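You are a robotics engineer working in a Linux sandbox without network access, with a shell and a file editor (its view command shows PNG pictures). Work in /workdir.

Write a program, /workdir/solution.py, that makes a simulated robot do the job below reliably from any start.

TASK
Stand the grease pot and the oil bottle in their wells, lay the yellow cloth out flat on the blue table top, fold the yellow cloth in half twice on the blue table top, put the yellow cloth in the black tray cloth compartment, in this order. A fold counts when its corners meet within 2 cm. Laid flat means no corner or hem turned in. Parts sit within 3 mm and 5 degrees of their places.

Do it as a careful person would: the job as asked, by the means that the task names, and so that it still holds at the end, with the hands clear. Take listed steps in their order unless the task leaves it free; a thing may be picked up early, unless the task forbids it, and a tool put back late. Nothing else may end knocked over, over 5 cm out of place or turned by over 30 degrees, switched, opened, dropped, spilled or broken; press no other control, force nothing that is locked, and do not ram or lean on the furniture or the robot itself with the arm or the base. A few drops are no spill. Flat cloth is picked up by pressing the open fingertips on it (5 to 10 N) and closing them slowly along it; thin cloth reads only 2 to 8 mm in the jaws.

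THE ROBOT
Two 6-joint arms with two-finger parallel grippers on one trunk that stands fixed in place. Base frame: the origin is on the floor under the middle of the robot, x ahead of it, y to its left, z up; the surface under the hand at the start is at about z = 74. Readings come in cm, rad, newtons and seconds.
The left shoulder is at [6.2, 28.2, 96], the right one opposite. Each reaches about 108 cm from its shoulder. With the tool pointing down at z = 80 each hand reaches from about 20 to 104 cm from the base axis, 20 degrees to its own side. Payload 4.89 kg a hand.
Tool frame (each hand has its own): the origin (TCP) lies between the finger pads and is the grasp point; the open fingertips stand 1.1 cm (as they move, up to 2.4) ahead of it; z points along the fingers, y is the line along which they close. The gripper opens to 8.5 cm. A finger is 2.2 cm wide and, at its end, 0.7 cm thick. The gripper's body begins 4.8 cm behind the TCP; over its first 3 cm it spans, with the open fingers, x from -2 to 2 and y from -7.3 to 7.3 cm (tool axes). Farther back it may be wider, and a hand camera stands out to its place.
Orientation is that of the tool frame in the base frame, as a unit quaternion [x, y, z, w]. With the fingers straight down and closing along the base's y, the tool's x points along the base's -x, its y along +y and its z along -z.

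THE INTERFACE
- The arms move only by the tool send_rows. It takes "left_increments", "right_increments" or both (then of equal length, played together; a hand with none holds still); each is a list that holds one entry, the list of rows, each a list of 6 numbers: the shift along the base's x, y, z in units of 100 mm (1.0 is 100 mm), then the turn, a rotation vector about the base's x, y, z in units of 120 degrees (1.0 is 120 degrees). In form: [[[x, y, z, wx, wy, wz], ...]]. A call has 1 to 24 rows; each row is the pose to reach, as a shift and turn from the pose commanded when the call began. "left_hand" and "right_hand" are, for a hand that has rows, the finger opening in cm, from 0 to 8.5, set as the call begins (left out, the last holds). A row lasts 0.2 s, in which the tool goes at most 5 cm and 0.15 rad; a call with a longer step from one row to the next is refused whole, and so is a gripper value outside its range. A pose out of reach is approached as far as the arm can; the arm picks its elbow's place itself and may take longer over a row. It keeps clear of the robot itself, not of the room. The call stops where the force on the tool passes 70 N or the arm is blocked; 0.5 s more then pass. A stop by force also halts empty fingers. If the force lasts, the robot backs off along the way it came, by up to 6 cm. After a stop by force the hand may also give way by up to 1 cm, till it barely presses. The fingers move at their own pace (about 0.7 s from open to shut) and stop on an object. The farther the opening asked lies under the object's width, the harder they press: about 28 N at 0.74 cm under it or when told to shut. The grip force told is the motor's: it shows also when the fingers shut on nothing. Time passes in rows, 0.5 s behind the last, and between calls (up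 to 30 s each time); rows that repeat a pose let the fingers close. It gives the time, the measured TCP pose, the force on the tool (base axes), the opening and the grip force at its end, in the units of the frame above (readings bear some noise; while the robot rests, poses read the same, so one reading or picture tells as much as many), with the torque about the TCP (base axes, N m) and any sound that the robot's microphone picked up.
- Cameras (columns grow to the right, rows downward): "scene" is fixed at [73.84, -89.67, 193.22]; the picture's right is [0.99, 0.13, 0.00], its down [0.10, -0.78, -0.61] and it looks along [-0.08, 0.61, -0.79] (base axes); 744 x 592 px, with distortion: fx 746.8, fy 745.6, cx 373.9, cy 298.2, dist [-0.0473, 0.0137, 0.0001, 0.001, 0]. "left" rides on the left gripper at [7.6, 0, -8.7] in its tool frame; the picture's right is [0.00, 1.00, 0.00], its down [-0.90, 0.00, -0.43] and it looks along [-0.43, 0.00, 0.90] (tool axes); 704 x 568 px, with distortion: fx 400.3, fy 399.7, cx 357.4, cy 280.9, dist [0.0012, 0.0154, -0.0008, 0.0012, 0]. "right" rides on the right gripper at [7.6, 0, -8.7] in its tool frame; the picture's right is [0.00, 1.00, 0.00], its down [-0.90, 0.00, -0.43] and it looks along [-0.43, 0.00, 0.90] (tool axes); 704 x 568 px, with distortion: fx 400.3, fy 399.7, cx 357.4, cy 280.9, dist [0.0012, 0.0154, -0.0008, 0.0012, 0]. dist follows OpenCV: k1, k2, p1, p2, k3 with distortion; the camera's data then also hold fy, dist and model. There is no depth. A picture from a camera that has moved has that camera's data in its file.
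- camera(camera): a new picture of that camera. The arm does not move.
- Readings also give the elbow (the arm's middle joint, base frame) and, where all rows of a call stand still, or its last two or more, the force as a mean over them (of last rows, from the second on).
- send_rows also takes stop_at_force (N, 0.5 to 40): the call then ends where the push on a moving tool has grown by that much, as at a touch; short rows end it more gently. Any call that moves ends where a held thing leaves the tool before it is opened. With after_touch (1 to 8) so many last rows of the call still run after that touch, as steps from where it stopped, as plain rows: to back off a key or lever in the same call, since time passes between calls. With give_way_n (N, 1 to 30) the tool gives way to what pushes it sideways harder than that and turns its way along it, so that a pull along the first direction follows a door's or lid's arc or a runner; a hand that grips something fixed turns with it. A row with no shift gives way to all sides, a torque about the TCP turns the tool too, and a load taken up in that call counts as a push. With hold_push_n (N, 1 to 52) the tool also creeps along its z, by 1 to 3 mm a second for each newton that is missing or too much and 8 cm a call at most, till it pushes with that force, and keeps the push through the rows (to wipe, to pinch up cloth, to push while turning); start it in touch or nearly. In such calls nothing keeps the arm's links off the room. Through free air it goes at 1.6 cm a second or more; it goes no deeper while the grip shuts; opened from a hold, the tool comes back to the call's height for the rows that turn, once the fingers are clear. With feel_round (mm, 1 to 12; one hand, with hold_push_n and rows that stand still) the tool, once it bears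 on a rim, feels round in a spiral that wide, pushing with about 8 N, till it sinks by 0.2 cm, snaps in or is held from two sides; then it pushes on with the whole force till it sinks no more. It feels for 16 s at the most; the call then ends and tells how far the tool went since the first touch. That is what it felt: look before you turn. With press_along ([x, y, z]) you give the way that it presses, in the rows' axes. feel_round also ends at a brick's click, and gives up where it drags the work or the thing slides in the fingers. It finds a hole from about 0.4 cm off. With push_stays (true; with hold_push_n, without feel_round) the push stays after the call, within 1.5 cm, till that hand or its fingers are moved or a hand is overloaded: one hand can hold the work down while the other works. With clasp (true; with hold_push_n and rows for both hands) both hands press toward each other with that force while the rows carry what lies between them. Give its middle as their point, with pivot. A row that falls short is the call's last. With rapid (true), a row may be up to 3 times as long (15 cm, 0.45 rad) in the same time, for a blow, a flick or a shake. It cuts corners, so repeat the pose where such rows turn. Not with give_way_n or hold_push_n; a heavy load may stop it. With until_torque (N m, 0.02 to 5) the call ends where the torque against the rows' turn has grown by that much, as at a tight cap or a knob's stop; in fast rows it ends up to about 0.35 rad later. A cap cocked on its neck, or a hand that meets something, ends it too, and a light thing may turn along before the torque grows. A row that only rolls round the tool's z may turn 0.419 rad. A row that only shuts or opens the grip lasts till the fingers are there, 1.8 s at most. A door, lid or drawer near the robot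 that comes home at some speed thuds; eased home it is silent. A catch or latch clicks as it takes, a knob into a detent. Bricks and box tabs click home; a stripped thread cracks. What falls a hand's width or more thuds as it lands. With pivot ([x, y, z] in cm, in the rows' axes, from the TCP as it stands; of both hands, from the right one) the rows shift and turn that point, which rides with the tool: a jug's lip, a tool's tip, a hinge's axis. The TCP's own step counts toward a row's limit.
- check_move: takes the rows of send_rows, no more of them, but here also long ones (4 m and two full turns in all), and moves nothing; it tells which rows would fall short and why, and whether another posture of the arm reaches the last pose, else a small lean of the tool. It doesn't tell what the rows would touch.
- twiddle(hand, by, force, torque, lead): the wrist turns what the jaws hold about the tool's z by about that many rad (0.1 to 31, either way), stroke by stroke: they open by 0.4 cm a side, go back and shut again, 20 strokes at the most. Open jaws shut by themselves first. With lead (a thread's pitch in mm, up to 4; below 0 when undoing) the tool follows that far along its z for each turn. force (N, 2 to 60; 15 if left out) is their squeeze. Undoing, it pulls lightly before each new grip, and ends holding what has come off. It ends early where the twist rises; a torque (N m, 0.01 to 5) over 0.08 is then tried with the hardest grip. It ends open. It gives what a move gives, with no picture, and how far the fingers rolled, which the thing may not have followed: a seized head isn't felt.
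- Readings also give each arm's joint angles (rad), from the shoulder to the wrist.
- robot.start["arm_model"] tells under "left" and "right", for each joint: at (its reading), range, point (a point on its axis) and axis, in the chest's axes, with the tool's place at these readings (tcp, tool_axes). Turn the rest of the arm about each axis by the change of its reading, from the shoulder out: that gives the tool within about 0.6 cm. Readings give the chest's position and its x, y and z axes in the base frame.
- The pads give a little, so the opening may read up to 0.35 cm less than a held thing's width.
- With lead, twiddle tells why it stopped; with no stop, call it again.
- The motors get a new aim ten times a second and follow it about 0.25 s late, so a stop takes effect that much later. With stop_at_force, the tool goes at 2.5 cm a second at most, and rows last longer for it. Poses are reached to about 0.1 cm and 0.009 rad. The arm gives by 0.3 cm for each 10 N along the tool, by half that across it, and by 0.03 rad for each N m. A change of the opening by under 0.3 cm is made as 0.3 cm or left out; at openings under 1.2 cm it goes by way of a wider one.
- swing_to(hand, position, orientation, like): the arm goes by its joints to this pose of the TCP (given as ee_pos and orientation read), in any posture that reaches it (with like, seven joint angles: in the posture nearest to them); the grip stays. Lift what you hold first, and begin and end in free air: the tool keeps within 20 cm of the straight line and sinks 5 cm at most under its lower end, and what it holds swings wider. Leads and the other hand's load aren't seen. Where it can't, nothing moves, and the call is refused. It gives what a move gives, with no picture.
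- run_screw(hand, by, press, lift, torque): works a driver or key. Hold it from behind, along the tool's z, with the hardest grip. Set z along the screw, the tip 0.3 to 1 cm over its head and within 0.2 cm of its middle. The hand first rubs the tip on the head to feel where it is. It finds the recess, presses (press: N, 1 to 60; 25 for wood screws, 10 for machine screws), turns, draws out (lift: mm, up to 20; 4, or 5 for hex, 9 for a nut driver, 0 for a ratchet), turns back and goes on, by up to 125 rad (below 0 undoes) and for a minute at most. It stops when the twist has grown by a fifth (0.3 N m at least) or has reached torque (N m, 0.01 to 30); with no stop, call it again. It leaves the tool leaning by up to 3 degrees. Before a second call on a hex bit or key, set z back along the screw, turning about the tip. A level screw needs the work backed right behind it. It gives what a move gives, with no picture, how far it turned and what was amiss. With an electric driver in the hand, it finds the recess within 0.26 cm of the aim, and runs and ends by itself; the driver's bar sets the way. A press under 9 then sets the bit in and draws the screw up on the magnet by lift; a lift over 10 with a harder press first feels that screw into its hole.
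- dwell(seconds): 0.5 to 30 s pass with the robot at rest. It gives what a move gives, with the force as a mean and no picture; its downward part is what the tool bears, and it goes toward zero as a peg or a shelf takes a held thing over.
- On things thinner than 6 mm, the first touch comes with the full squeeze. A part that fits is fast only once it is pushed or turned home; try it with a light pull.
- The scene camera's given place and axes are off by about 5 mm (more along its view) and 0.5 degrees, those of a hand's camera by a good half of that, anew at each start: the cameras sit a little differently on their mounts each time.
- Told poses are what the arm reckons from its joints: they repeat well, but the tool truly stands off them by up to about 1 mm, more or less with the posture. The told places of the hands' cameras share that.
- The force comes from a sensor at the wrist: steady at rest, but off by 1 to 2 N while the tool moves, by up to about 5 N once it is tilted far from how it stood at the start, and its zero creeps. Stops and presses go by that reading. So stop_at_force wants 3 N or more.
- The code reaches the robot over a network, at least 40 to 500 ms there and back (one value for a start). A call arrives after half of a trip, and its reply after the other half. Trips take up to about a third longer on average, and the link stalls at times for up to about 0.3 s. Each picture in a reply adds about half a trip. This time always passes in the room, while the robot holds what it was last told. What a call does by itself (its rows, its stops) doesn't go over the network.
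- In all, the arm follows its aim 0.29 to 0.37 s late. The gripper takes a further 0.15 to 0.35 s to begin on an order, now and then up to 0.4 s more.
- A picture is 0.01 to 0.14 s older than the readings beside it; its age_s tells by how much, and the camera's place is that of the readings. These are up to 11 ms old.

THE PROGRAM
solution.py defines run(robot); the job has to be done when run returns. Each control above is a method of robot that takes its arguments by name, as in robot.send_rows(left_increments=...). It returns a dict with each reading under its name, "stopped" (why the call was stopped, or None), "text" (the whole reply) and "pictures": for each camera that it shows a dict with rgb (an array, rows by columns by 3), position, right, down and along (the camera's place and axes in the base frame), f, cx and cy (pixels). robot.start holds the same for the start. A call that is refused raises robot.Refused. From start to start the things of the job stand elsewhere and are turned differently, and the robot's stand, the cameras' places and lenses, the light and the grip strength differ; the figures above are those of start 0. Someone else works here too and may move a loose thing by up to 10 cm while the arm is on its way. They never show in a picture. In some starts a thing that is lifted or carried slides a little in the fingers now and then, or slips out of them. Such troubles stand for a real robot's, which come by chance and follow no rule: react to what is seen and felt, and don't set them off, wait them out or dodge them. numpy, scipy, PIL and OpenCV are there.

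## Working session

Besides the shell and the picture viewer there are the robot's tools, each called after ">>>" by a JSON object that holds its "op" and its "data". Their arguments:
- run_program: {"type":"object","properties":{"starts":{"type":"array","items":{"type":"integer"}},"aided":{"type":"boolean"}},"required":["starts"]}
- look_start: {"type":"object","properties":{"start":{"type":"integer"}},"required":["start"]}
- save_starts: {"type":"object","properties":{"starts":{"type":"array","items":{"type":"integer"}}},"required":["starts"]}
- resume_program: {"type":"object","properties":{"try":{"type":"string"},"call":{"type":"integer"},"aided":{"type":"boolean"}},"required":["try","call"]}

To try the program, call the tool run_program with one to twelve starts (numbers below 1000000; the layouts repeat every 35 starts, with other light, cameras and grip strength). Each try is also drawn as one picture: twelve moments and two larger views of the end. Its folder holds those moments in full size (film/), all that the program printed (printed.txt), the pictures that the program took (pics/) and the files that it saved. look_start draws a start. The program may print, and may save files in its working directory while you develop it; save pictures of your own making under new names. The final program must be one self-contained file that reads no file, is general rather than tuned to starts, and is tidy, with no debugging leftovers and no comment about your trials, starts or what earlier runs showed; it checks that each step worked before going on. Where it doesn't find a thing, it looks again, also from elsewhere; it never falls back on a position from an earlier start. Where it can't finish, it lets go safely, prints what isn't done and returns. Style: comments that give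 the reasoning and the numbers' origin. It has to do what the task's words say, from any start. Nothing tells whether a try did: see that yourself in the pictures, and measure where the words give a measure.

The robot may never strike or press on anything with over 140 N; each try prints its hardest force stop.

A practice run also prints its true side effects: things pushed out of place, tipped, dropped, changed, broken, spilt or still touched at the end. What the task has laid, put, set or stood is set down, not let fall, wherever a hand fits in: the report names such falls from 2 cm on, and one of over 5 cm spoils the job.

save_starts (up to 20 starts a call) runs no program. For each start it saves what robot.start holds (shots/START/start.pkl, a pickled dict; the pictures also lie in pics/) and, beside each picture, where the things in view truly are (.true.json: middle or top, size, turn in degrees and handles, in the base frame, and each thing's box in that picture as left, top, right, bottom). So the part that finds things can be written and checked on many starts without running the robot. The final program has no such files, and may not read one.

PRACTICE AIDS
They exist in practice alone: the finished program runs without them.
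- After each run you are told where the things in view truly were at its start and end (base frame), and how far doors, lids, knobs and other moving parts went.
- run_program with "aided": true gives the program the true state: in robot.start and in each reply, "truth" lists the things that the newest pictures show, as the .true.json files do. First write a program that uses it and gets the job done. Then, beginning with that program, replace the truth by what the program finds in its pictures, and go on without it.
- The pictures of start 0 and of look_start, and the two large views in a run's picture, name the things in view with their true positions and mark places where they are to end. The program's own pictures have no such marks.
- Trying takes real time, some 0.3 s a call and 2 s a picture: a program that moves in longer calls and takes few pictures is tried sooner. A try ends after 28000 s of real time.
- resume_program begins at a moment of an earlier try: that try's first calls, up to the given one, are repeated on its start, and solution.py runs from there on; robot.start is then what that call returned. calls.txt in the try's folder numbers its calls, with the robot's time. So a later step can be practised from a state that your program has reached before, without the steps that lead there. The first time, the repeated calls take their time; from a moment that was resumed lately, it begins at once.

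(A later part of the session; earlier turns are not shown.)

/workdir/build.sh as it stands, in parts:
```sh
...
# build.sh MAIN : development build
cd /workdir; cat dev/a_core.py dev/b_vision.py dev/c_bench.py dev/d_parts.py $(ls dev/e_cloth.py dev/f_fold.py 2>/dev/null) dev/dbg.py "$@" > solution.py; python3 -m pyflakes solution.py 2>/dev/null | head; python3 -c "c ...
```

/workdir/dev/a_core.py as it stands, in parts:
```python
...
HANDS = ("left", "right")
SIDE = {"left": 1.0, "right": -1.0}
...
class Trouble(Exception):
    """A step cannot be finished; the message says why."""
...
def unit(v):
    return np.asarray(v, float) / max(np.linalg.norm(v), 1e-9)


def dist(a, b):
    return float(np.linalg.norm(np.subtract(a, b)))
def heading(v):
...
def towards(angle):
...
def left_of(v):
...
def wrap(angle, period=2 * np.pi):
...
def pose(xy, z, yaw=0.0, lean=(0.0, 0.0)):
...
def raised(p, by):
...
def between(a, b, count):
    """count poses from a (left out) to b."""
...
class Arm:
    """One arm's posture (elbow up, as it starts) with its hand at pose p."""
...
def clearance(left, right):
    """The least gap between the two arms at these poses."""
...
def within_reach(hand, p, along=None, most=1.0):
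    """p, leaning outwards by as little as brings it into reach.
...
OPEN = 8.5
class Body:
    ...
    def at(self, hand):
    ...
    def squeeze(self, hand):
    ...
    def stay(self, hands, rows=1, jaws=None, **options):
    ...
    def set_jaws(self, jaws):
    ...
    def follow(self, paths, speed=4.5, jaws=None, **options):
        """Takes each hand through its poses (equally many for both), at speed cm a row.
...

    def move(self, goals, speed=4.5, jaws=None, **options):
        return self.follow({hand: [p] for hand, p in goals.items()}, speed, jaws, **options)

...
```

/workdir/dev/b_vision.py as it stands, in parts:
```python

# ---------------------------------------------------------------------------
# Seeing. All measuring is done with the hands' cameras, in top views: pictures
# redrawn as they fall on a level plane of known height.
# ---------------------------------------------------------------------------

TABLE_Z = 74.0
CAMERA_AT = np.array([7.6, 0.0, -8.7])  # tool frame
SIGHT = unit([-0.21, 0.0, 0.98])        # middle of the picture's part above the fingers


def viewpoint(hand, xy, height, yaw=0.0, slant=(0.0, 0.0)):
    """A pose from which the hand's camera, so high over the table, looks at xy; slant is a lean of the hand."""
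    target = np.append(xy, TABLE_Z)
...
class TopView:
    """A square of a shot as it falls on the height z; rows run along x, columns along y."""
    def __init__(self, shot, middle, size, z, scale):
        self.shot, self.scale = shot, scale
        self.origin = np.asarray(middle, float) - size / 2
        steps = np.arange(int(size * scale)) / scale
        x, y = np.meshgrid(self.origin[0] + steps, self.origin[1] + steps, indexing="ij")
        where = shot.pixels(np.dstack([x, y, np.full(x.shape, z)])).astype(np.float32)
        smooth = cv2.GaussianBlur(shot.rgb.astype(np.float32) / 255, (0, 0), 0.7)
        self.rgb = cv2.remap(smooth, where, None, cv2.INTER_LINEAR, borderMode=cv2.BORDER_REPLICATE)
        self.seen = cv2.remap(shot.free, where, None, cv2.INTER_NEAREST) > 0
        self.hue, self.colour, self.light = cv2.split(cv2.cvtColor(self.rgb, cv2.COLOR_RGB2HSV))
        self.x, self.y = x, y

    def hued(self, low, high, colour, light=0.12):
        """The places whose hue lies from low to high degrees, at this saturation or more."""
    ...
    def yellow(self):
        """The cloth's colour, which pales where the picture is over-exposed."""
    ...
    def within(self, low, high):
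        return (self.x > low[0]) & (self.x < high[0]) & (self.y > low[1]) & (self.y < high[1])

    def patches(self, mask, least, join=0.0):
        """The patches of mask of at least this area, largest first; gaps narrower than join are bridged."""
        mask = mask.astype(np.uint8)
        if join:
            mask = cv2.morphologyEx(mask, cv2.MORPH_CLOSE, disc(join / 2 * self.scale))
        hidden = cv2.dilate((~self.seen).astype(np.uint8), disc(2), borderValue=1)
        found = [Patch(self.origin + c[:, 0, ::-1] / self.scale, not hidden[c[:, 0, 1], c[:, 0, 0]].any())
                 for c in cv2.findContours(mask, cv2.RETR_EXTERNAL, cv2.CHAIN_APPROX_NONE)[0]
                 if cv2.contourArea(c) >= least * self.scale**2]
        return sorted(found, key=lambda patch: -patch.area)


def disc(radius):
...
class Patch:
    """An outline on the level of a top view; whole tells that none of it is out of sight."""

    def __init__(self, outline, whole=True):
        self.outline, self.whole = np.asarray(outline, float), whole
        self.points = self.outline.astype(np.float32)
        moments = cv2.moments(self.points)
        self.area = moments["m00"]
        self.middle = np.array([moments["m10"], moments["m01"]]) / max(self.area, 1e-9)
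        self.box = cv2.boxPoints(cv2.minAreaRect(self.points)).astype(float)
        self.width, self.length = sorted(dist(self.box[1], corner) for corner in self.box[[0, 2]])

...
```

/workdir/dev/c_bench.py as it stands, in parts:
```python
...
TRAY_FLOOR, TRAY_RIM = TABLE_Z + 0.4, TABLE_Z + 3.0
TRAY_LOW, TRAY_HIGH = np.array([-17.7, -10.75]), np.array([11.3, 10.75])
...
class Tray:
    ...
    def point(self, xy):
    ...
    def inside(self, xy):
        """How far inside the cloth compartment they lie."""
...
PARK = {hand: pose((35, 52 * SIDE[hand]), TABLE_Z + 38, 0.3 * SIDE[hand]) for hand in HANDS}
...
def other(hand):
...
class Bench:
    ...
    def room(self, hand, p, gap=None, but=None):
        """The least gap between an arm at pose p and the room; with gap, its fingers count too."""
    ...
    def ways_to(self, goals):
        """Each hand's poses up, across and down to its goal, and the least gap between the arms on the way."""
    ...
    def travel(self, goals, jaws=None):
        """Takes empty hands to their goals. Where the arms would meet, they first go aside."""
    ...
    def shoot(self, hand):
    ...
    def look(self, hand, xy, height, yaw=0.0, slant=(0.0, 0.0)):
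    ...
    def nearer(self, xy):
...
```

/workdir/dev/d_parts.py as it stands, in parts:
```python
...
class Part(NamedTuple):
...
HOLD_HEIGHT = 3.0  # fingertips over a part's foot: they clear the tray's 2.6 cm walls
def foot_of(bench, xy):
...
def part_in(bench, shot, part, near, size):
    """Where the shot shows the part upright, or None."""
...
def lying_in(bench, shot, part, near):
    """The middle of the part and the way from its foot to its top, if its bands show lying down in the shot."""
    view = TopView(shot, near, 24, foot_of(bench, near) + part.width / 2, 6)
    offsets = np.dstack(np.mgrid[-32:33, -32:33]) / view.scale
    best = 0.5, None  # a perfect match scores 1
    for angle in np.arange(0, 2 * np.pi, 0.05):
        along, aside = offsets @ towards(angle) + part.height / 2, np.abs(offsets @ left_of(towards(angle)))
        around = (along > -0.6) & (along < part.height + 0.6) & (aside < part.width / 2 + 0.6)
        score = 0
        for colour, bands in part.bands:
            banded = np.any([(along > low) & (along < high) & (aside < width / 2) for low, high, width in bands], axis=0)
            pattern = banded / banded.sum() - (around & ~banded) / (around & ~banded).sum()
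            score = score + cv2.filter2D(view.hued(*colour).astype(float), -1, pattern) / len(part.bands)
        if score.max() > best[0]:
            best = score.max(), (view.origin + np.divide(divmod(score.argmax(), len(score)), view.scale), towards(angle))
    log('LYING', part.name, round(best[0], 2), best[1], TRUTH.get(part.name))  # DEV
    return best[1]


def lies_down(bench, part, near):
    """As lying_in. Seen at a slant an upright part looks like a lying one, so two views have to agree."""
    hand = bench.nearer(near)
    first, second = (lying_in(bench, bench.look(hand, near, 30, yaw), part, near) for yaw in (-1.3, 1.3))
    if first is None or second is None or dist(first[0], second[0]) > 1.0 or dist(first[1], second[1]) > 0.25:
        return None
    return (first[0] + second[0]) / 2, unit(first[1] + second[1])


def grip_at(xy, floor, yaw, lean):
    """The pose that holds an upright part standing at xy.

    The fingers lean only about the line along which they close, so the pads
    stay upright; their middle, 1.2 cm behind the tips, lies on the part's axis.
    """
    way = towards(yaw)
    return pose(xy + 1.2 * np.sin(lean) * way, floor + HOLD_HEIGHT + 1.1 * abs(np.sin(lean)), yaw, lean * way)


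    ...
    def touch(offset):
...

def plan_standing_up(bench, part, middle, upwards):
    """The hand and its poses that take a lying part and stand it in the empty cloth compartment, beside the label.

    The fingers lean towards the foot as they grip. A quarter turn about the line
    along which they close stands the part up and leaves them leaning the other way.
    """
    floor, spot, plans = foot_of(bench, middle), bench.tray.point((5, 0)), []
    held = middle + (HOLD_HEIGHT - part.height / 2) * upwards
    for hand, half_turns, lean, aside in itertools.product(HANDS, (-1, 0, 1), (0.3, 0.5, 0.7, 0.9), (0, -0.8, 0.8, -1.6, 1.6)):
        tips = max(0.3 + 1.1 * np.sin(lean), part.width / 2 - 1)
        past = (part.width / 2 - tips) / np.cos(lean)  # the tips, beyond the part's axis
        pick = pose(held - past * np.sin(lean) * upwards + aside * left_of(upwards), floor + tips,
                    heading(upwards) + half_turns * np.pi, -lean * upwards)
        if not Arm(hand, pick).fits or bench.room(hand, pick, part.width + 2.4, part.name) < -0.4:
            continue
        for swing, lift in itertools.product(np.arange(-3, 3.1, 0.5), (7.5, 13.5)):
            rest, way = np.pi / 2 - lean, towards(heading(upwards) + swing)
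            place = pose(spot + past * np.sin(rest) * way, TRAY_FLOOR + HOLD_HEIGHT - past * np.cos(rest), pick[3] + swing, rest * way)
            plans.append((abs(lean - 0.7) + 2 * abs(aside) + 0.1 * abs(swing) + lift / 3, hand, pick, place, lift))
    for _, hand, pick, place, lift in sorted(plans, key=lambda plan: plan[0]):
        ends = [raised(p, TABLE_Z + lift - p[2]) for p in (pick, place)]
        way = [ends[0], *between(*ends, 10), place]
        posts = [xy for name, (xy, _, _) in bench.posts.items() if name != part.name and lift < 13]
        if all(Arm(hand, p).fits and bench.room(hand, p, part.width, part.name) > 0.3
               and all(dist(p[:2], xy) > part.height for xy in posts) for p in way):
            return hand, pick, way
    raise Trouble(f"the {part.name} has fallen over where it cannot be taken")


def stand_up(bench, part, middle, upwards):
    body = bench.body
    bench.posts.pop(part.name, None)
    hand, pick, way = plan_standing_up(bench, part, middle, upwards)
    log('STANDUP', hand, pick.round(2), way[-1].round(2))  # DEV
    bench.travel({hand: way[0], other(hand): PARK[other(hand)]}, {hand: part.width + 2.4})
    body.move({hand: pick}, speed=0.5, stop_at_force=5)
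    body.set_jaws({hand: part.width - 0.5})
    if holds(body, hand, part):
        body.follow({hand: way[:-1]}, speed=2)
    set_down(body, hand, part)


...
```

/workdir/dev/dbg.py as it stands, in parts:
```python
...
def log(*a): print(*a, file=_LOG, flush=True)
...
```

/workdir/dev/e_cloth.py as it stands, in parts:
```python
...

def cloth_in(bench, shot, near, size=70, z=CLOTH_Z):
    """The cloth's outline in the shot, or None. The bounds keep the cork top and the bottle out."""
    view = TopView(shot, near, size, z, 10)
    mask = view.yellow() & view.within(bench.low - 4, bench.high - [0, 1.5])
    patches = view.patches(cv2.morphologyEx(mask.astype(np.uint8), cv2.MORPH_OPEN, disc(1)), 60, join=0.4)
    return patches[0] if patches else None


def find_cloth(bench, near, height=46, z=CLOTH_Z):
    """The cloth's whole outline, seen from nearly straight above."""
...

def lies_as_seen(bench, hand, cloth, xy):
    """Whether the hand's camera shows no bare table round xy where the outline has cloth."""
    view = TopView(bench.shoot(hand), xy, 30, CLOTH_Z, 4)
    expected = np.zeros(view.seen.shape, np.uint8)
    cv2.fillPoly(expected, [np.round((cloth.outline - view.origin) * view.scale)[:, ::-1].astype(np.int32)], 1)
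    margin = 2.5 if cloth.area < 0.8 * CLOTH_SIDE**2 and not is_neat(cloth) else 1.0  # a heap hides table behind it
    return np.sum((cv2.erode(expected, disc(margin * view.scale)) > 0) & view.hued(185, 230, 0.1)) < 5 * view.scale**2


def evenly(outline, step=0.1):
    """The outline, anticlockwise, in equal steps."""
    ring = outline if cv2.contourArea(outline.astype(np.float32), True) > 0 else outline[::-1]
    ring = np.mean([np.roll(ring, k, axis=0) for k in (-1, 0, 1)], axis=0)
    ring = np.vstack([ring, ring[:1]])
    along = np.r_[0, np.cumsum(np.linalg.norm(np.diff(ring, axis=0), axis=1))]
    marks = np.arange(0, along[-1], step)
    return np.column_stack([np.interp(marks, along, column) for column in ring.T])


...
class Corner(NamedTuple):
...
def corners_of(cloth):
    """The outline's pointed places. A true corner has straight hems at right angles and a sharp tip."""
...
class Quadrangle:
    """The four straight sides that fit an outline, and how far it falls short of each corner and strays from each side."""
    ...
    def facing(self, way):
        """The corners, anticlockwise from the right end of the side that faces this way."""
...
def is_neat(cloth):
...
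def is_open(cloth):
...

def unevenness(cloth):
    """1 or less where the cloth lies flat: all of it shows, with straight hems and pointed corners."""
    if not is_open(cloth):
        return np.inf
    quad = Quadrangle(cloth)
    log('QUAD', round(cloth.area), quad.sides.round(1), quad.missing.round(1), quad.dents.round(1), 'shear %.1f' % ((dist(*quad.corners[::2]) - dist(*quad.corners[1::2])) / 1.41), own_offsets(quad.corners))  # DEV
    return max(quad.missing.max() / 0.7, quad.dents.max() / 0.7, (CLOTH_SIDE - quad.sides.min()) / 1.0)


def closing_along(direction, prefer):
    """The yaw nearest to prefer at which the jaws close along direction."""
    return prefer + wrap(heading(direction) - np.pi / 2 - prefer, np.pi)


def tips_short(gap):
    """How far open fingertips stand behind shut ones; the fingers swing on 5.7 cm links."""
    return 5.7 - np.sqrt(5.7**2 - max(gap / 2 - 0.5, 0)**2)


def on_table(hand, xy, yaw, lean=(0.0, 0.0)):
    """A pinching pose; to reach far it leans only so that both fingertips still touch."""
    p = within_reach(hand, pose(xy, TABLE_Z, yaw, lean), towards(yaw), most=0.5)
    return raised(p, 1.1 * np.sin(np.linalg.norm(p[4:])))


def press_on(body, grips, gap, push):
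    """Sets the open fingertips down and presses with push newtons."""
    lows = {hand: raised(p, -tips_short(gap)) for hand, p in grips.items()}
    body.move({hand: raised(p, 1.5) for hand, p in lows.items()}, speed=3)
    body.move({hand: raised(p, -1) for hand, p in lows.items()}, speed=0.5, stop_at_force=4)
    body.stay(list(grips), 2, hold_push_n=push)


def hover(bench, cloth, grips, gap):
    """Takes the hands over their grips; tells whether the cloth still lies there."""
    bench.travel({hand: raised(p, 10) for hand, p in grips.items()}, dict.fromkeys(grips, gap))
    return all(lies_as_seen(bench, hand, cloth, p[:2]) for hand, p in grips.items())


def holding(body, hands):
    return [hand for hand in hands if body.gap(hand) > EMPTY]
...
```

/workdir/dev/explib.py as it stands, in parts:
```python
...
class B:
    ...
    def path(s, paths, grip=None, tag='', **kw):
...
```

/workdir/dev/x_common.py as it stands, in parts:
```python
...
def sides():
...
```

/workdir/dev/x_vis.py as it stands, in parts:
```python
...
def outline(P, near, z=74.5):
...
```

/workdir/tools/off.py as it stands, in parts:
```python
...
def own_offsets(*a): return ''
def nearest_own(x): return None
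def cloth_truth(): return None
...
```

```bash
cd /workdir; grep -h WEDGED runs/*/log.txt | sort | uniq -c | head; grep -h -A1 "PIC.*scooped" runs/05*/log.txt >/dev/null; for d in runs/05*; do grep -A6 "right scooped" $d/log.txt | grep PINCH; done; cat tmp/feas4.py | head -40
python3 - <<'EOF'
import re
p='/workdir/dev/d_parts.py'; s=open(p).read()
a=s.index('def plan_standing_up'); b=s.index('def stand_up(')
s=s[:a]+'''def plan_standing_up(bench, part, middle, upwards):
    """The hand and its poses that take a lying part and stand it in the empty cloth compartment, beside the label.

    The fingers lean towards the foot as they grip. A quarter turn about the line
    along which they close stands the part up and leaves them leaning the other way.
    Where that is out of reach, the part is only brought there, still lying.
    """
    floor, spot, plans = foot_of(bench, middle), bench.tray.point((5, 0)), []
    held = middle + (HOLD_HEIGHT - part.height / 2) * upwards
    for hand, half_turns, lean, aside in itertools.product(HANDS, (-1, 0, 1), np.arange(-0.7, 1, 0.2), (0, -0.8, 0.8, -1.6, 1.6)):
        tips = max(0.3 + 1.1 * abs(np.sin(lean)), part.width / 2 - 1)
        past = (part.width / 2 - tips) / np.cos(lean)  # the tips, beyond the part's axis
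        pick = pose(held - past * np.sin(lean) * upwards + aside * left_of(upwards), floor + tips,
                    heading(upwards) + half_turns * np.pi, -lean * upwards)
        if not Arm(hand, raised(pick, 6)).fits or bench.room(hand, pick, part.width + 2.4, part.name) < -0.4:
            continue
        for swing, lift, stands in itertools.product(np.arange(-3, 3.1, 0.5), (7.5, 13.5), (False, True)[:1 + (lean > 0.25)]):
            rest, way = stands * np.pi / 2 - lean, towards(heading(upwards) + swing)
            height = (HOLD_HEIGHT if stands else part.width / 2) - past * np.cos(rest)
            place = pose(spot + past * np.sin(rest) * way, TRAY_FLOOR + height, pick[3] + swing, rest * way)
            cost = abs(lean - 0.7) + 0.1 * abs(swing) if stands else 12 + abs(lean) + way[0]
            plans.append((cost + 2 * abs(aside) + lift / 3, hand, pick, place, lift))
    for _, hand, pick, place, lift in sorted(plans, key=lambda plan: plan[0]):
        ends = [raised(p, TABLE_Z + lift - p[2]) for p in (pick, place)]
        way = [ends[0], *between(*ends, 10), place]
        posts = [xy for name, (xy, _, _) in bench.posts.items() if name != part.name and lift < 13]
        if all(Arm(hand, p).fits and bench.room(hand, p, part.width, part.name) > 0.3
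               and all(dist(p[:2], xy) > part.height for xy in posts) for p in way[::-1]):
            return hand, pick, way
    raise Trouble(f"the {part.name} has fallen over where it cannot be taken")


'''+s[b:]
s=s.replace("best = 0.5, None  # a perfect match scores 1","best = 0.42, None  # a perfect match scores 1")
open(p,'w').write(s)
EOF
sed -n '/^os.environ/,$p' tmp/v7.py > tmp/v8.py; sed -i "1i exec(open('/workdir/tools/off.py').read()); import time" tmp/v8.py; python3 tmp/v8.py 2>&1 | cut -c1-150 | tail -30
```

```text
      1 WEDGED 0.2 43.0
      1 WEDGED 0.32 25.6
      1 WEDGED 0.32 38.4
      1 WEDGED 0.35 13.7
      1 WEDGED 0.35 40.2
      1 WEDGED 0.36 24.0
      1 WEDGED 0.36 25.7
      1 WEDGED 0.36 25.9
      1 WEDGED 0.37 21.1
      1 WEDGED 0.37 41.8
PINCH [(0.16, 35.6), (0.32, 35.7)]
PINCH [(0.21, 36.7), (0.35, 36.6)]
PINCH [(0.0, 21.7), (0.0, 22.3)]
PINCH [(0.0, 22.3), (0.0, 21.3)]
PINCH [(0.0, 22.5), (0.0, 20.1)]
PINCH [(0.16, 42.0), (0.37, 10.6)]
PINCH [(0.16, 39.8), (0.51, 7.8)]
exec(open('/workdir/tools/off.py').read())
import time
T=pickle.load(open('/workdir/tmp/tables.pkl','rb')); DEV={}
def log(*a): print('     ',*a)
def nearest_own(x): return None
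def rect(m,a,b):
    P=np.array([[-a,-b],[a,-b],[a,b],[-a,b]])/2+m
    return Patch(np.vstack([np.linspace(P[k],P[(k+1)%4],100,endpoint=False) for k in range(4)]))
for c in T:
    c=np.array(c); b=Bench(None); b.low,b.high=c-TOP_SIZE/2,c+TOP_SIZE/2; b.tray=Tray(c+[-12.75,23.5],0)
    for p in PARTS: b.posts[p.name]=(b.tray.point(p.well),p.width/2,TRAY_FLOOR+p.height)
    near=max(b.low[0]+8,46)-3; m=np.array([near+15.65,c[1]+12.75-22]); cl=rect(m,31.3,31.3); print(c); t=time.time()
    lay=plan_lay(b,cl,[]); print('      lean',lay and next((l for l in LEANS if passable(b,lay.down(28,l))),None))
    for cloth,way,layers in ((cl,-AHEAD,1),(rect(m-[7.8,0],15.6,31.3),np.array([0,-1.]),2)):
        right_goal, left_goal, left, right = Quadrangle(cloth).facing(way); aside = unit(right + right_goal - left - left_goal)
        ends = [End(right, right_goal, aside, 1.3 if layers == 1 else 1.5, layers == 2), End(left, left_goal, -aside, 1.3 if layers == 1 else 2.2, False)]
        try: plan_fold(b,ends)
        except Trouble as e: print('     ',e)
    print('      t',round(time.time()-t,1))
[49.7, 33.5, 75.9] 90 [([47.8, 35.8], 2)]    LYING oil bottle 0.83 (array([49.53, 33.83]), array([-0.63,  0.78])) None
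[49.7, 33.5, 75.9] 90 [([47.8, 35.9], 2)]    LYING oil bottle 0.83 (array([49.37, 33.83]), array([-0.59,  0.81])) None
[49.7, 33.5, 75.9] 90 [([47.9, 35.7], 2)]    LYING oil bottle 0.78 (array([49.53, 33.67]), array([-0.63,  0.78])) None
[49.7, 33.5, 75.9] 90 [([47.8, 35.6], 2)]    LYING oil bottle 0.76 (array([49.53, 33.5 ]), array([-0.63,  0.78])) None
[49.7, 33.5, 75.9] 90 [([47.8, 35.7], 2)]    LYING oil bottle 0.8 (array([49.53, 33.5 ]), array([-0.59,  0.81])) None
[49.7, 33.5, 75.9] 90 [([47.8, 35.7], 2)]    LYING oil bottle 0.83 (array([49.37, 33.67]), array([-0.59,  0.81])) None
left [50.32 32.36 75.41 -0.94  0.41 -0.57] [51.3  27.44 76.99 -0.94 -0.51  0.7 ] 0.11474418640136719
[96.5, 7.8, 76.1] 89 [([97.2, 8.0], 5), ([99.3, 6.0], 4)]    LYING grease pot 0.57 (array([97.5,  7.3]), array([ 0.78, -0.63])) None
[96.5, 7.8, 76.1] 89 [([97.6, 7.9], 5), ([99.6, 5.8], 4)]    LYING grease pot 0.5 (array([98.  ,  7.13]), array([ 0.71, -0.71])) None
[96.5, 7.8, 76.1] 89 [([97.0, 8.2], 5), ([99.0, 6.1], 4)]    LYING grease pot 0.64 (array([97.33,  7.47]), array([ 0.74, -0.67])) None
[96.5, 7.8, 76.1] 89 [([96.3, 8.2], 8), ([98.6, 6.5], 5)]    LYING grease pot 0.66 (array([97. ,  7.8]), array([ 0.71, -0.71])) None
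[96.5, 7.8, 76.1] 89 [([97.1, 8.2], 5)]    LYING grease pot 0.58 (array([97.33,  7.47]), array([ 0.74, -0.67])) None
[96.5, 7.8, 76.1] 89 [([96.2, 8.2], 9), ([98.4, 6.6], 5)]    LYING grease pot 0.72 (array([96.67,  7.8 ]), array([ 0.78, -0.63])) None
left [97.14  7.42 75.1   2.46  0.23 -0.19] [71.81 27.29 75.5  -0.04 -0.3   0.01] 0.0439457893371582
[92.2, 21.5, 78.2] 0 [([94.8, 21.5], 2)]    LYING oil bottle 0.52 (array([92.7 , 21.17]), array([0.99, 0.15])) None
[92.2, 21.5, 78.2] 0 [([96.2, 21.4], 3)]    LYING oil bottle 0.67 (array([93.87, 21.67]), array([ 1.  , -0.08])) None
[92.2, 21.5, 78.2] 0 [([94.2, 22.2], 2)]    LYING oil bottle 0.52 (array([92.03, 22.  ]), array([1. , 0.1])) None
[92.5, 10.7, 76.7] 0 [([93.3, 9.8], 19)]    LYING grease pot 0.62 (array([93.5 ,  9.53]), array([-0.46,  0.89])) None
[92.5, 10.7, 76.7] 0 [([93.9, 9.2], 15)]    LYING grease pot 0.5 (array([93.5 ,  9.53]), array([-0.87, -0.49])) None
[92.5, 10.7, 76.7] 0 [([92.3, 11.4], 19)]    LYING grease pot 0.63 (array([92.33, 11.03]), array([0.02, 1.  ])) None
```

```bash
cd /workdir; python3 - <<'EOF'
def sub(p, pairs):
    s=open(p).read()
    for a,b in pairs:
        assert s.count(a)==1,(p,a,s.count(a))
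        s=s.replace(a,b)
    open(p,'w').write(s)
def cut(p,start,end,new):
    s=open(p).read(); a=s.index(start); b=len(s) if end is None else s.index(end,a)
    open(p,'w').write(s[:a]+new+s[b:])
D='/workdir/dev/'
cut(D+'d_parts.py','def lies_down','def grip_at','''def lies_down(bench, part, near):
    """As lying_in. Seen at a slant an upright part looks like a lying one, so two views have to agree."""
    shots = [bench.look(bench.nearer(near), near, 30, yaw) for yaw in (-1.3, 1.3)]
    tops = [part_in(bench, shot, part, near, 24) for shot in shots]
    if all(top is not None for top in tops) and dist(*tops) < 0.3:
        return None
    first, second = (lying_in(bench, shot, part, near) for shot in shots)
    if first is None or second is None or dist(first[0], second[0]) > 1.3 or dist(first[1], second[1]) > 0.3:
        return None
    return (first[0] + second[0]) / 2, unit(first[1] + second[1])


''')
sub(D+'a_core.py',[('''    def move(self, goals,''','''    def carry(self, paths, speed):
        """As follow, but goes on after a stop: a call also ends where a hand loses its hold."""
        if not self.follow(paths, speed):
            misses = sum(np.linalg.norm(np.array(path)[:, :3] - self.at(hand)[:3], axis=1) for hand, path in paths.items())
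            rest = min(np.argmin(misses) + 1, len(misses) - 1)
            self.follow({hand: path[rest:] for hand, path in paths.items()}, speed)

    def move(self, goals,''')])
sub(D+'b_vision.py',[
('''        found = [Patch(self.origin + c[:, 0, ::-1] / self.scale, not hidden[c[:, 0, 1], c[:, 0, 0]].any())''',
 '''        found = [Patch(self, self.origin + c[:, 0, ::-1] / self.scale, not hidden[c[:, 0, 1], c[:, 0, 0]].any())'''),
('''    def __init__(self, outline, whole=True):
        self.outline, self.whole = np.asarray(outline, float), whole
''','''    def __init__(self, view, outline, whole):
        self.view, self.outline, self.whole = view, outline, whole
'''),
('''    def patches(self, mask''','''    def inside(self, patch, margin):
        """The places that lie inside the patch by this margin."""
        mask = np.zeros(self.seen.shape, np.uint8)
        cv2.fillPoly(mask, [np.round((patch.outline - self.origin) * self.scale)[:, ::-1].astype(np.int32)], 1)
        return cv2.erode(mask, disc(margin * self.scale)) > 0

    def patches(self, mask'''),
('''        self.x, self.y = x, y
''','''        self.places = np.dstack([x, y])
'''),
('''        return (self.x > low[0]) & (self.x < high[0]) & (self.y > low[1]) & (self.y < high[1])''',
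 '''        return np.all((self.places > low) & (self.places < high), axis=2)'''),
])
E=D+'e_cloth.py'
cut(E,'\n\n# ------','def cloth_in','''

# ---------------------------------------------------------------------------
# Seeing the cloth: its outline, its corners, and the ridges on it.
# ---------------------------------------------------------------------------

CLOTH_SIDE = 31.3  # as it lies, from top views
CLOTH_Z = TABLE_Z + 0.15
AHEAD = np.array([1.0, 0.0])


''')
cut(E,'def lies_as_seen','def evenly','''def lies_as_seen(bench, hand, cloth, xy):
    """Whether the hand's camera shows no bare table round xy where the outline has cloth."""
    view = TopView(bench.shoot(hand), xy, 30, CLOTH_Z, 4)
    margin = 1.0 if is_neat(cloth) else 2.5  # a heap hides table behind it
    return np.sum(view.inside(cloth, margin) & view.hued(185, 230, 0.1)) < 5 * view.scale**2


def ridges_of(cloth, margin):
    """The places, so far inside the outline, where the shade changes steeply; each stands for a square millimetre.

    On smooth cloth the brightness changes by under a half in a cm; at the edge of a flap by more than its whole.
    """
    view = cloth.view
    shade = cv2.GaussianBlur(np.log(view.rgb.sum(axis=2) + 0.05), (0, 0), 1.2)
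    return view.places[view.inside(cloth, margin) & (np.hypot(*np.gradient(shade)) * view.scale > 0.8)]


''')
cut(E,'def unevenness',None,'''def unevenness(cloth):
    """1 or less where the cloth lies flat: all of it shows, with straight hems and four corners."""
    if not is_open(cloth):
        return np.inf
    quad = Quadrangle(cloth)
    log('QUAD', round(cloth.area), quad.sides.round(1), quad.missing.round(1), quad.dents.round(1), 'ridges', len(ridges_of(cloth, 1)), own_offsets(quad.corners))  # DEV
    shortfall = CLOTH_SIDE - quad.sides
    return max(quad.missing.max() / 1.2, quad.dents.max() / 0.7, shortfall.max() / 1.5, (shortfall[:2] + shortfall[2:]).max() / 1.6)


# ---------------------------------------------------------------------------
# Pinching the cloth up and smoothing it
# ---------------------------------------------------------------------------

EMPTY = 0.03  # empty jaws read 0, one layer 0.07 or more


class Pinch(NamedTuple):
    """A way to pinch up the cloth's edge."""
    gap: float      # of the jaws as they come down
    outside: float  # how far off the edge the outer finger then stands
    lean: float     # inwards, so that the outer finger runs on the table beside thick cloth
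    slide: float    # inwards, before the jaws shut
    holds: float    # the length of cloth that it takes up


PLAIN = Pinch(2.6, 0.0, 0.0, 0.0, 2.6)
LEANING = Pinch(3.2, 0.5, 0.1, 0.0, 2.7)
SCOOP = Pinch(3.5, 0.7, 0.2, 1.5, 3.3)  # takes loose layers together
DEEP = Pinch(4.0, -1.0, 0.0, 0.0, 5.0)


def closing_along(direction, prefer):
    """The yaw nearest to prefer at which the jaws close along direction."""
    return prefer + wrap(heading(direction) - np.pi / 2 - prefer, np.pi)


def tips_short(gap):
    """How far open fingertips stand behind shut ones; the fingers swing on 5.7 cm links."""
    return 5.7 - np.sqrt(5.7**2 - max(gap / 2 - 0.5, 0)**2)


def on_table(hand, xy, yaw, lean=(0.0, 0.0)):
    """A pinching pose; to reach far it leans only so that both fingertips still touch."""
    p = within_reach(hand, pose(xy, TABLE_Z, yaw, lean), towards(yaw), most=0.5)
    return raised(p, 1.1 * np.sin(np.linalg.norm(p[4:])))


class Grip(NamedTuple):
    """Where and how a hand pinches."""
    hand: str
    edge: np.ndarray     # the place on the cloth's edge
    inwards: np.ndarray  # from there into the cloth
    along: np.ndarray    # the edge, away from the corner
    yaw: float
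    pinches: tuple       # the first is used, the others are in reserve
    splay: float = 0.0   # a lean along the edge

    def poses(self):
        """Where the fingers come down, and where they shut."""
        pinch, closing = self.pinches[0], left_of(towards(self.yaw))
        closing = closing * np.sign(closing @ self.inwards)
        p = on_table(self.hand, self.edge + (pinch.gap / 2 - pinch.outside) * self.inwards, self.yaw, self.splay * self.along)
        # Leaning sideways, only the fingertips' corners touch, 1 cm from their middles.
        p[:2] += np.clip(p[4:] @ self.along / 0.15, 0, 1) * self.along
        p += [0, 0, pinch.gap / 2 * np.sin(pinch.lean), 0, *(pinch.lean * closing)]
        return p, p + [*(pinch.slide * closing), 0, 0, 0, 0]

    def possible(self, bench):
        return all(Arm(self.hand, p).fits and bench.room(self.hand, p, self.pinches[0].gap) > 0.1 for p in self.poses())


def passable(bench, ways, margin=1.0):
    """Whether the hands' poses are all in reach and clear of the room and of each other."""
    return (all(Arm(hand, p).fits and bench.room(hand, p) > margin for hand, way in ways.items() for p in way)
            and (len(ways) == 1 or min(map(clearance, ways["left"], ways["right"])) > margin))


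def hover(bench, cloth, poses, jaws):
    """Takes the hands to these poses over the cloth; tells whether it still lies where it was seen."""
    bench.travel(poses, jaws)
    if all(lies_as_seen(bench, hand, cloth, p[:2]) for hand, p in poses.items()):
        return True
    if dist(find_cloth(bench, cloth.middle).middle, cloth.middle) > 1:
        return False
    bench.travel(poses, jaws)
    return True


def holding(body, hands=HANDS):
    return [hand for hand in hands if body.gap(hand) > EMPTY]


def pinch_up(body, grips, push):
    """Presses the open fingertips on the cloth with push newtons, shuts them slowly and lifts them a little."""
    gaps = {grip.hand: grip.pinches[0].gap for grip in grips}
    poses = {grip.hand: grip.poses() for grip in grips}
    body.move({hand: raised(down, 1.4) for hand, (down, _) in poses.items()}, speed=3)
    body.move({hand: raised(down, -1.1) for hand, (down, _) in poses.items()}, speed=0.5, stop_at_force=4)
    body.stay(poses, 2, hold_push_n=push)
    if any(grip.pinches[0].slide for grip in grips):
        body.move({hand: body.at(hand) + shut - down for hand, (down, shut) in poses.items()}, speed=0.4, hold_push_n=5)
    for share in (0.5, 0):
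        body.stay(poses, 2, {hand: 1.5 + share * (gap - 1.5) for hand, gap in gaps.items()}, hold_push_n=push + 1)
    body.set_jaws(dict.fromkeys(poses, 0))
    first = [(body.gap(hand), body.squeeze(hand)) for hand in poses]  # DEV
    # On the table the fingertips may stick short of the full squeeze.
    body.follow({hand: [raised(body.at(hand), up) for up in (0.2, 1.5)] for hand in poses}, speed=0.2)
    log('PINCH', [(g.hand[0], 'PLSD'[(PLAIN, LEANING, SCOOP, DEEP).index(g.pinches[0])], f, body.gap(g.hand), body.squeeze(g.hand)) for g, f in zip(grips, first)])  # DEV


def next_try(bench, grip):
    """The grip with its next pinch, at the place where the hand's camera now shows the cloth's edge."""
    bench.body.move({grip.hand: raised(grip.poses()[0], 8)}, jaws={grip.hand: grip.pinches[1].gap})
    view = TopView(bench.shoot(grip.hand), grip.edge, 7, CLOTH_Z, 10)
    offsets = view.places[view.yellow()] - grip.edge
    depths = offsets[np.abs(offsets @ left_of(grip.inwards)) < 1] @ grip.inwards
    shift = np.percentile(depths, 2) if len(depths) > 100 else 0
    log('RETRY', grip.hand, round(shift, 2))  # DEV
    return grip._replace(edge=grip.edge + shift * grip.inwards, pinches=grip.pinches[1:])


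def take(bench, cloth, grips):
    """Pinches the cloth up; a hand that comes up empty tries again. Gives the grips that hold, or None after letting go."""
    body, grips = bench.body, dict(grips)
    if not hover(bench, cloth, {hand: raised(grip.poses()[0], 10) for hand, grip in grips.items()},
                 {hand: grip.pinches[0].gap for hand, grip in grips.items()}):
        return None
    pinch_up(body, grips.values(), 6)
    for hand in grips:
        while not holding(body, [hand]) and len(grips[hand].pinches) > 1:
            grips[hand] = next_try(bench, grips[hand])
            if grips[hand].possible(bench):
                pinch_up(body, [grips[hand]], 8)
            else:
                body.set_jaws({hand: 0})
    if len(holding(body, grips)) == len(grips):
        return grips
    body.set_jaws(dict.fromkeys(grips, 2.5))
    return None


def let_go_of_hem(body, hands, way):
    """Opens the hands just over the table and draws them off along way."""
    if any(body.at(hand)[2] > TABLE_Z + 4 for hand in hands):  # they have been held up on the way down
        body.move({hand: raised(body.at(hand), TABLE_Z + 2.8 - body.at(hand)[2]) for hand in hands}, speed=0.5, stop_at_force=5)
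    body.set_jaws(dict.fromkeys(hands, 2.5))
    body.follow({hand: [within_reach(hand, body.at(hand) + [*(3.5 * way), up, 0, 0, 0]) for up in (0.3, 6)] for hand in hands}, speed=1.5)


def smooth(bench, edge, out, layers=1, stroke=3.0, bend=1.2):
    """Strokes a turned-up tip outwards, up to edge. It springs back unless it is bent a little the other way:
    so the fingers then press on it, close by bend, and open again."""
    body, gap = bench.body, 3.6
    presses = [(hand, on_table(hand, edge - (0.55 + gap / 2) * out, closing_along(out, turn)))
               for hand in HANDS for turn in (-1.6, 1.6)]
    hand, press = min(presses, key=lambda choice: 10 * (not Arm(*choice).fits or bench.room(*choice, gap) < 0.3)
                      + 10 * np.linalg.norm(choice[1][4:]) + 0.1 * abs(choice[1][3]) + Arm(*choice).stretch / 100)
    skim = raised(press, 0.1 + 0.2 * layers)
    start = skim - [*(stroke * out), 0, 0, 0, 0]
    if not all(Arm(hand, p).fits and bench.room(hand, p, gap) > 0 for p in (start, skim)):
        return
    bench.travel({hand: raised(start, 5), other(hand): PARK[other(hand)]}, {hand: gap})
    body.follow({hand: [raised(start, 0.7), start, skim + [*(0 * out if bend else 1.5 * out), 0, 0, 0, 0]]}, speed=0.8)
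    if bend:
        body.move({hand: raised(press, -1.5)}, speed=0.4, stop_at_force=4)
        for jaws in (gap, gap - bend, gap):
            body.stay([hand], 3, {hand: jaws}, hold_push_n=6)
    body.move({hand: raised(body.at(hand), 5)}, speed=2)


# ---------------------------------------------------------------------------
# Laying the cloth out. It is taken by two corners, hung up taut, and drawn
# down onto the table towards the robot. Where a grip was no true corner, the
# cloth still opens further and shows more corners for the next round.
# ---------------------------------------------------------------------------

LEANS = (0.6, 0.4, 0.2, 0.0)  # of fingers that lay a hem down, the best first
TRUE_CORNER = 4  # the doubt up to which a corner is treated as a true one


def lane(bench, width=0.0):
    """Where so wide a cloth is laid down: from this far x to this near x, along this y.

    Nearer in than 46 cm the wrists crowd each other, the knuckles need 9 cm to the wall, and the
    folds need room beside the tray. A draw of 37 cm, more than the cloth's length, drags its far hem straight.
    """
    near = max(bench.low[0] + 8, 46)
    tray_side = bench.tray.point([TRAY_LOW, (TRAY_HIGH[0], TRAY_LOW[1])])[:, 1].min()
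    return min(near + 37, bench.high[0] - 9), near, tray_side - max(22, width / 2 + 5)


def release_height(lean):
    """Upright fingers set down on the table would crease the cloth round their tips; leaning ones may go lower."""
    return 2.8 - 1.3 * lean


def grip_for_laying(hand, corner, partner, half_turns, skew):
    """A true corner is taken square to the hem that leads to its partner, with the outer finger just off that hem.

    Fingers that pull along the hem would hold it taut between them, and a pinch on the very tip creases it for good.
    """
    if corner.doubt > TRUE_CORNER:
        edge, inwards, along, pinches = corner.tip + 0.2 * corner.inwards, corner.inwards, np.zeros(2), (PLAIN, SCOOP, DEEP)
    else:
        hems = [towards(heading(corner.inwards) + turn) for turn in (-np.pi / 4, np.pi / 4)]
        inwards, along = sorted(hems, key=lambda hem: hem @ (partner.tip - corner.tip))
        edge, pinches = corner.tip + 1.3 * along, (PLAIN, LEANING, SCOOP)
    return Grip(hand, edge, inwards, along, closing_along(inwards, half_turns * np.pi) + skew, pinches)


class Lay:
    """The way by which two grips hang the cloth up and lay it down towards the robot, with the hands abreast."""

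    HEIGHT = 36  # the hanging cloth is just off the table

    def __init__(self, bench, cloth, corners, styles):
        """styles gives for each hand the half turns of its wrist, and how far its jaws are askew to the corner."""
        self.bench = bench
        self.far, self.near, _ = lane(bench)
        across = unit(corners[0].tip - corners[1].tip)
        inwards = left_of(across) * np.sign(left_of(across) @ (cloth.middle - corners[0].tip))
        self.turn = wrap(np.pi / 2 - heading(across))
        self.straight = is_open(cloth) and all(corner.doubt <= TRUE_CORNER for corner in corners)
        self.hold({hand: grip_for_laying(hand, corner, partner, *style)
                   for hand, corner, partner, style in zip(HANDS, corners, corners[::-1], styles)})
        # In the air the pinched edges are turned to lie along the line between the hands.
        self.yaws = {hand: grip.yaw - skew + wrap(heading(inwards) - heading(grip.inwards), np.pi) + self.turn
                     for (hand, grip), (_, skew) in zip(self.grips.items(), styles)}
        self.cost = abs(self.turn) + 4 * sum(abs(skew) for _, skew in styles) + sum(
            0.3 * abs(p[3] - Arm(hand, p).bearing) + 0.5 * abs(self.yaws[hand] + SIDE[hand] * np.pi / 2)
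            + 3 * np.linalg.norm(p[4:]) for hand, p in self.starts.items())

    def hold(self, grips):
        self.grips, self.starts = grips, {hand: grip.poses()[1] for hand, grip in grips.items()}
        self.width = dist(*(p[:2] for p in self.starts.values()))

    def abreast(self, width, stations):
        """Both hands' poses at these (x, height, lean), so far apart."""
        y = lane(self.bench, width)[2]
        return {hand: [within_reach(hand, pose((x, y + SIDE[hand] * width / 2), TABLE_Z + z, self.yaws[hand], (lean, 0)))
                       for x, z, lean in stations] for hand in HANDS}

    def up(self):
        start = np.mean([p[:2] for p in self.starts.values()], axis=0)
        end, ways = np.array([self.far - 8, lane(self.bench, self.width)[2]]), {hand: [] for hand in HANDS}
        for share in np.linspace(0, 1, 9)[1:]:
            turned = np.clip((share - 0.25) / 0.75, 0, 1)
            across = towards(np.pi / 2 - self.turn * (1 - turned)) * (self.width / 2 - min(1, 4 * share))
            for hand, grip in self.starts.items():
                ways[hand].append(within_reach(hand, pose(
                    start + turned * (end - start) + SIDE[hand] * across, TABLE_Z + self.HEIGHT * min(1, 1.6 * share),
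                    grip[3] + turned * (self.yaws[hand] - grip[3]))))
        return ways

    def down(self, width, lean=0.0):
        return self.abreast(width, [(self.far, 33, 0), (self.far - 4, 27.5, 0), ((self.far + self.near) / 2, 16, 0.2 * lean),
                                    (self.near + 6, 5, 0.9 * lean), (self.near, release_height(lean), lean)])

    def possible(self):
        return (all(grip.possible(self.bench) for grip in self.grips.values()) and clearance(*self.starts.values()) > 1
                and passable(self.bench, self.down(29)) and passable(self.bench, self.up()))


def plan_lay(bench, cloth, tried):
    """The lay by the likeliest pair of neighbouring corners that the hands can take. tried holds pairs of places."""
    pairs = []
    for a, b in itertools.permutations(corners_of(cloth)[:14], 2):
        span, turn = dist(a.tip, b.tip), abs(wrap(np.pi / 2 - heading(a.tip - b.tip)))
        again = sum(all(min(dist(corner.tip, xy) for xy in places) < 3.5 for corner in (a, b)) for places in tried)
        if span > 12 and turn < 2.2:
            doubt = np.log(max(a.doubt, 1.5) * max(b.doubt, 1.5))
            # A pinch bends the tip under. Only on the cloth's other side can that be smoothed out.
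            same_side = left_of(a.tip - b.tip) @ (cloth.middle - a.tip) < 0
            pairs.append((doubt - min(span, 31) / 20 + 2 * (span > CLOTH_SIDE + 1.5) + 1.2 * again + 0.2 * turn
                          + same_side * (3 if is_open(cloth) else 0.05), a, b))
    styles = list(itertools.product((-1, 0, 1), (-0.5, 0, 0.5)))
    for cost, a, b in sorted(pairs, key=lambda pair: pair[0]):
        lays = [Lay(bench, cloth, (a, b), both) for both in itertools.product(styles, repeat=2)]
        for lay in sorted(lays, key=lambda lay: lay.cost):
            if lay.possible():
                log('PAIR', round(cost, 2), [(c.tip.round(1).tolist(), round(c.doubt, 1), nearest_own(c.tip)) for c in (a, b)], round(lay.turn, 1), 'flip' * bool(left_of(a.tip - b.tip) @ (cloth.middle - a.tip) > 0))  # DEV
                return lay
    return None


def spread(bench, lay):
    """Hangs the pinched cloth up, draws it taut and lays it down; gives the places where it was let go."""
    body, width = bench.body, lay.width - 0.3
    body.carry(lay.up(), speed=3)
    if len(holding(body)) == 2 and not lay.straight:
        body.follow(lay.abreast(lay.width, [(lay.far - 8, lay.HEIGHT, 0)]), speed=3)
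        body.follow(lay.abreast(42, [(lay.far - 8, lay.HEIGHT, 0)]), speed=0.5, stop_at_force=3.5)
        width = dist(*(body.at(hand)[:2] for hand in HANDS)) - 0.8  # slack, so that the hem is not stretched
    lean = next((lean for lean in LEANS if passable(bench, lay.down(width, lean))), 0)
    log('TAUT', round(width, 1), [body.gap(hand) for hand in HANDS], lean, lay.straight)  # DEV
    down = lay.down(width, lean)
    if len(holding(body)) == 2:
        body.move({hand: way[0] for hand, way in down.items()}, speed=2)
        body.carry({hand: way[1:] for hand, way in down.items()}, speed=2.5)
        let_go_of_hem(body, HANDS, -AHEAD)
    elif holding(body):
        lay_alone(bench, holding(body)[0])
    else:
        body.set_jaws(dict.fromkeys(HANDS, OPEN))
    return [way[-1][:2] for way in down.values()]


def lay_alone(bench, hand):
    """One hand lifts the cloth clear, even if it hangs by its diagonal, and lays it down in the lane."""
    body, (far, near, y), height = bench.body, lane(bench), TABLE_Z + 46
    body.set_jaws({other(hand): OPEN})
    body.follow(bench.ways_to({other(hand): PARK[other(hand)]})[0])
    now = body.at(hand)
    tops = [within_reach(hand, pose((x, y), height, now[3])) for x in np.linspace(far, near, 12)]
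    top = next((p for p in tops if Arm(hand, p).fits), tops[-1])
    way = [*between(now, pose(now, height, now[3]), 4), top, *between(pose(top, TABLE_Z + 38, now[3]), pose((near, y), TABLE_Z + 2.8, now[3]), 4)]
    body.carry({hand: [within_reach(hand, p) for p in way]}, speed=3)
    let_go_of_hem(body, [hand], -AHEAD)


def fetch(bench, cloth):
    """Where no two corners can be had, one hand brings the cloth into the lane; it then shows other corners."""
    for corner in [*corners_of(cloth), Corner(cloth.middle, AHEAD, np.inf)]:
        for hand in (bench.nearer(corner.tip), other(bench.nearer(corner.tip))):
            yaw = closing_along(corner.inwards, Arm(hand, pose(corner.tip, TABLE_Z)).bearing)
            grip = Grip(hand, corner.tip, corner.inwards, np.zeros(2), yaw, (DEEP, SCOOP, DEEP))
            if grip.possible(bench):
                log('FETCH', hand, corner)  # DEV
                bench.travel({other(hand): PARK[other(hand)]})
                if take(bench, cloth, {hand: grip}):
                    lay_alone(bench, hand)
                return
    raise Trouble("the cloth lies out of reach")


def tip_of(bench, corner, axes):
    """How far the cloth's tip falls short of corner, and how high it stands: from a view straight down and a slanting one.

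    axes point outwards along the two hems.
    """
    out, reaches, slants, short = unit(axes.sum(0)), [], [], None
    for aside, slant in ((2, 0.0), (-10, 0.3)):
        shot = bench.look(bench.nearer(corner), corner + aside * out, 22, closing_along(out, 0), slant * out)
        cloth = cloth_in(bench, shot, corner - 3 * out, 20)
        if cloth is None:
            return np.inf, 0.0
        reaches.append(np.max((cloth.outline - corner) @ out))
        slants.append((corner - shot.place[:2]) @ out / (shot.place[2] - TABLE_Z))
        if short is None:  # hems are seldom quite straight, so the tip is measured against their last few cm
            offsets = (cloth.outline - corner) @ axes.T
            hems = [offsets[np.abs(offsets[:, 1 - k] + 3) < 1.5, k].max(initial=-9) for k in (0, 1)]
            short = max(sum(hems) / np.sqrt(2), -0.8) - reaches[0]
    return short, (reaches[1] - reaches[0]) / (slants[1] - slants[0])


def settle_tips(bench, cloth):
    """Smooths the tips that stand up or lie turned over; gives the outline, and whether all four now lie flat."""
    open_tips, stroked, flat = [0, 1, 2, 3], set(), True
    for bend, share in ((1.2, 0), (1.4, 0.5), (1.5, 0), (1.5, 1), (0, 0)):
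        corners = Quadrangle(cloth).facing(AHEAD)
        for k in list(open_tips):
            # Creases from a pinch run along the far or the near hem, so the first bend is square to these.
            axes = np.array([unit(corners[k] - corners[3 - k]), unit(corners[k] - corners[k ^ 1])])
            short, height = tip_of(bench, corners[k], axes)
            log('TIP', k, round(short, 2), round(height, 2), own_offsets([corners[k]]))  # DEV
            if height > 0.75 and bend:
                out = unit([1 - share, share] @ axes)
                edge = corners[k] - 1.05 * axes.sum(0) + (0.5 if share == 0.5 else 1.05) * out
                smooth(bench, edge, out, 1, 3 + 2 * np.clip(short - 0.8, 0, 4), bend)
            elif 0.5 < short < 5 and k not in stroked and bend:
                stroked.add(k)
                smooth(bench, corners[k], unit(axes.sum(0)), 1, 2 * short + 1, 0)
            else:
                open_tips.remove(k)
                flat = flat and short <= 0.6 and height < 1.1
        cloth = find_cloth(bench, cloth.middle)
        if not open_tips or not is_open(cloth):
            break
    return cloth, flat and not open_tips


def lay_flat(bench, anew):
    """Lays the cloth out; gives its outline. With anew it is laid at least once, even if it lies flat."""
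    near, tried = (bench.low + bench.high) / 2 + [-5, -3], []
    for round_ in range(14):
        cloth = find_cloth(bench, near)
        log('CLOTH', round(cloth.area), cloth_truth(), [(round(c.doubt, 1), nearest_own(c.tip)) for c in corners_of(cloth) if c.doubt != 12])  # DEV
        if is_open(cloth) and (round_ or not anew):
            cloth, tips_flat = settle_tips(bench, cloth)
            if unevenness(cloth) <= 1 and tips_flat:
                return cloth
        near = cloth.middle
        lay = plan_lay(bench, cloth, tried) if len(tried) < 4 else None
        if lay is None:
            fetch(bench, cloth)
            tried = []
            continue
        grips = take(bench, cloth, lay.grips)
        if grips:
            lay.hold(grips)
            tried = [spread(bench, lay)]
            near = np.mean(tried[0], axis=0) + 12.5 * AHEAD
        else:
            tried.append([p[:2] for p in lay.starts.values()])
    raise Trouble("the cloth does not come to lie flat")
''')
EOF
grep -n "view\.x\|view\.y\b\|\.x,\|Patch(" dev/[a-f]_*.py
```

```text
dev/b_vision.py:113:        found = [Patch(self, self.origin + c[:, 0, ::-1] / self.scale, not hidden[c[:, 0, 1], c[:, 0, 0]].any())
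dev/f_fold.py:90:    offsets = np.dstack([view.x, view.y]) - end.goal
```

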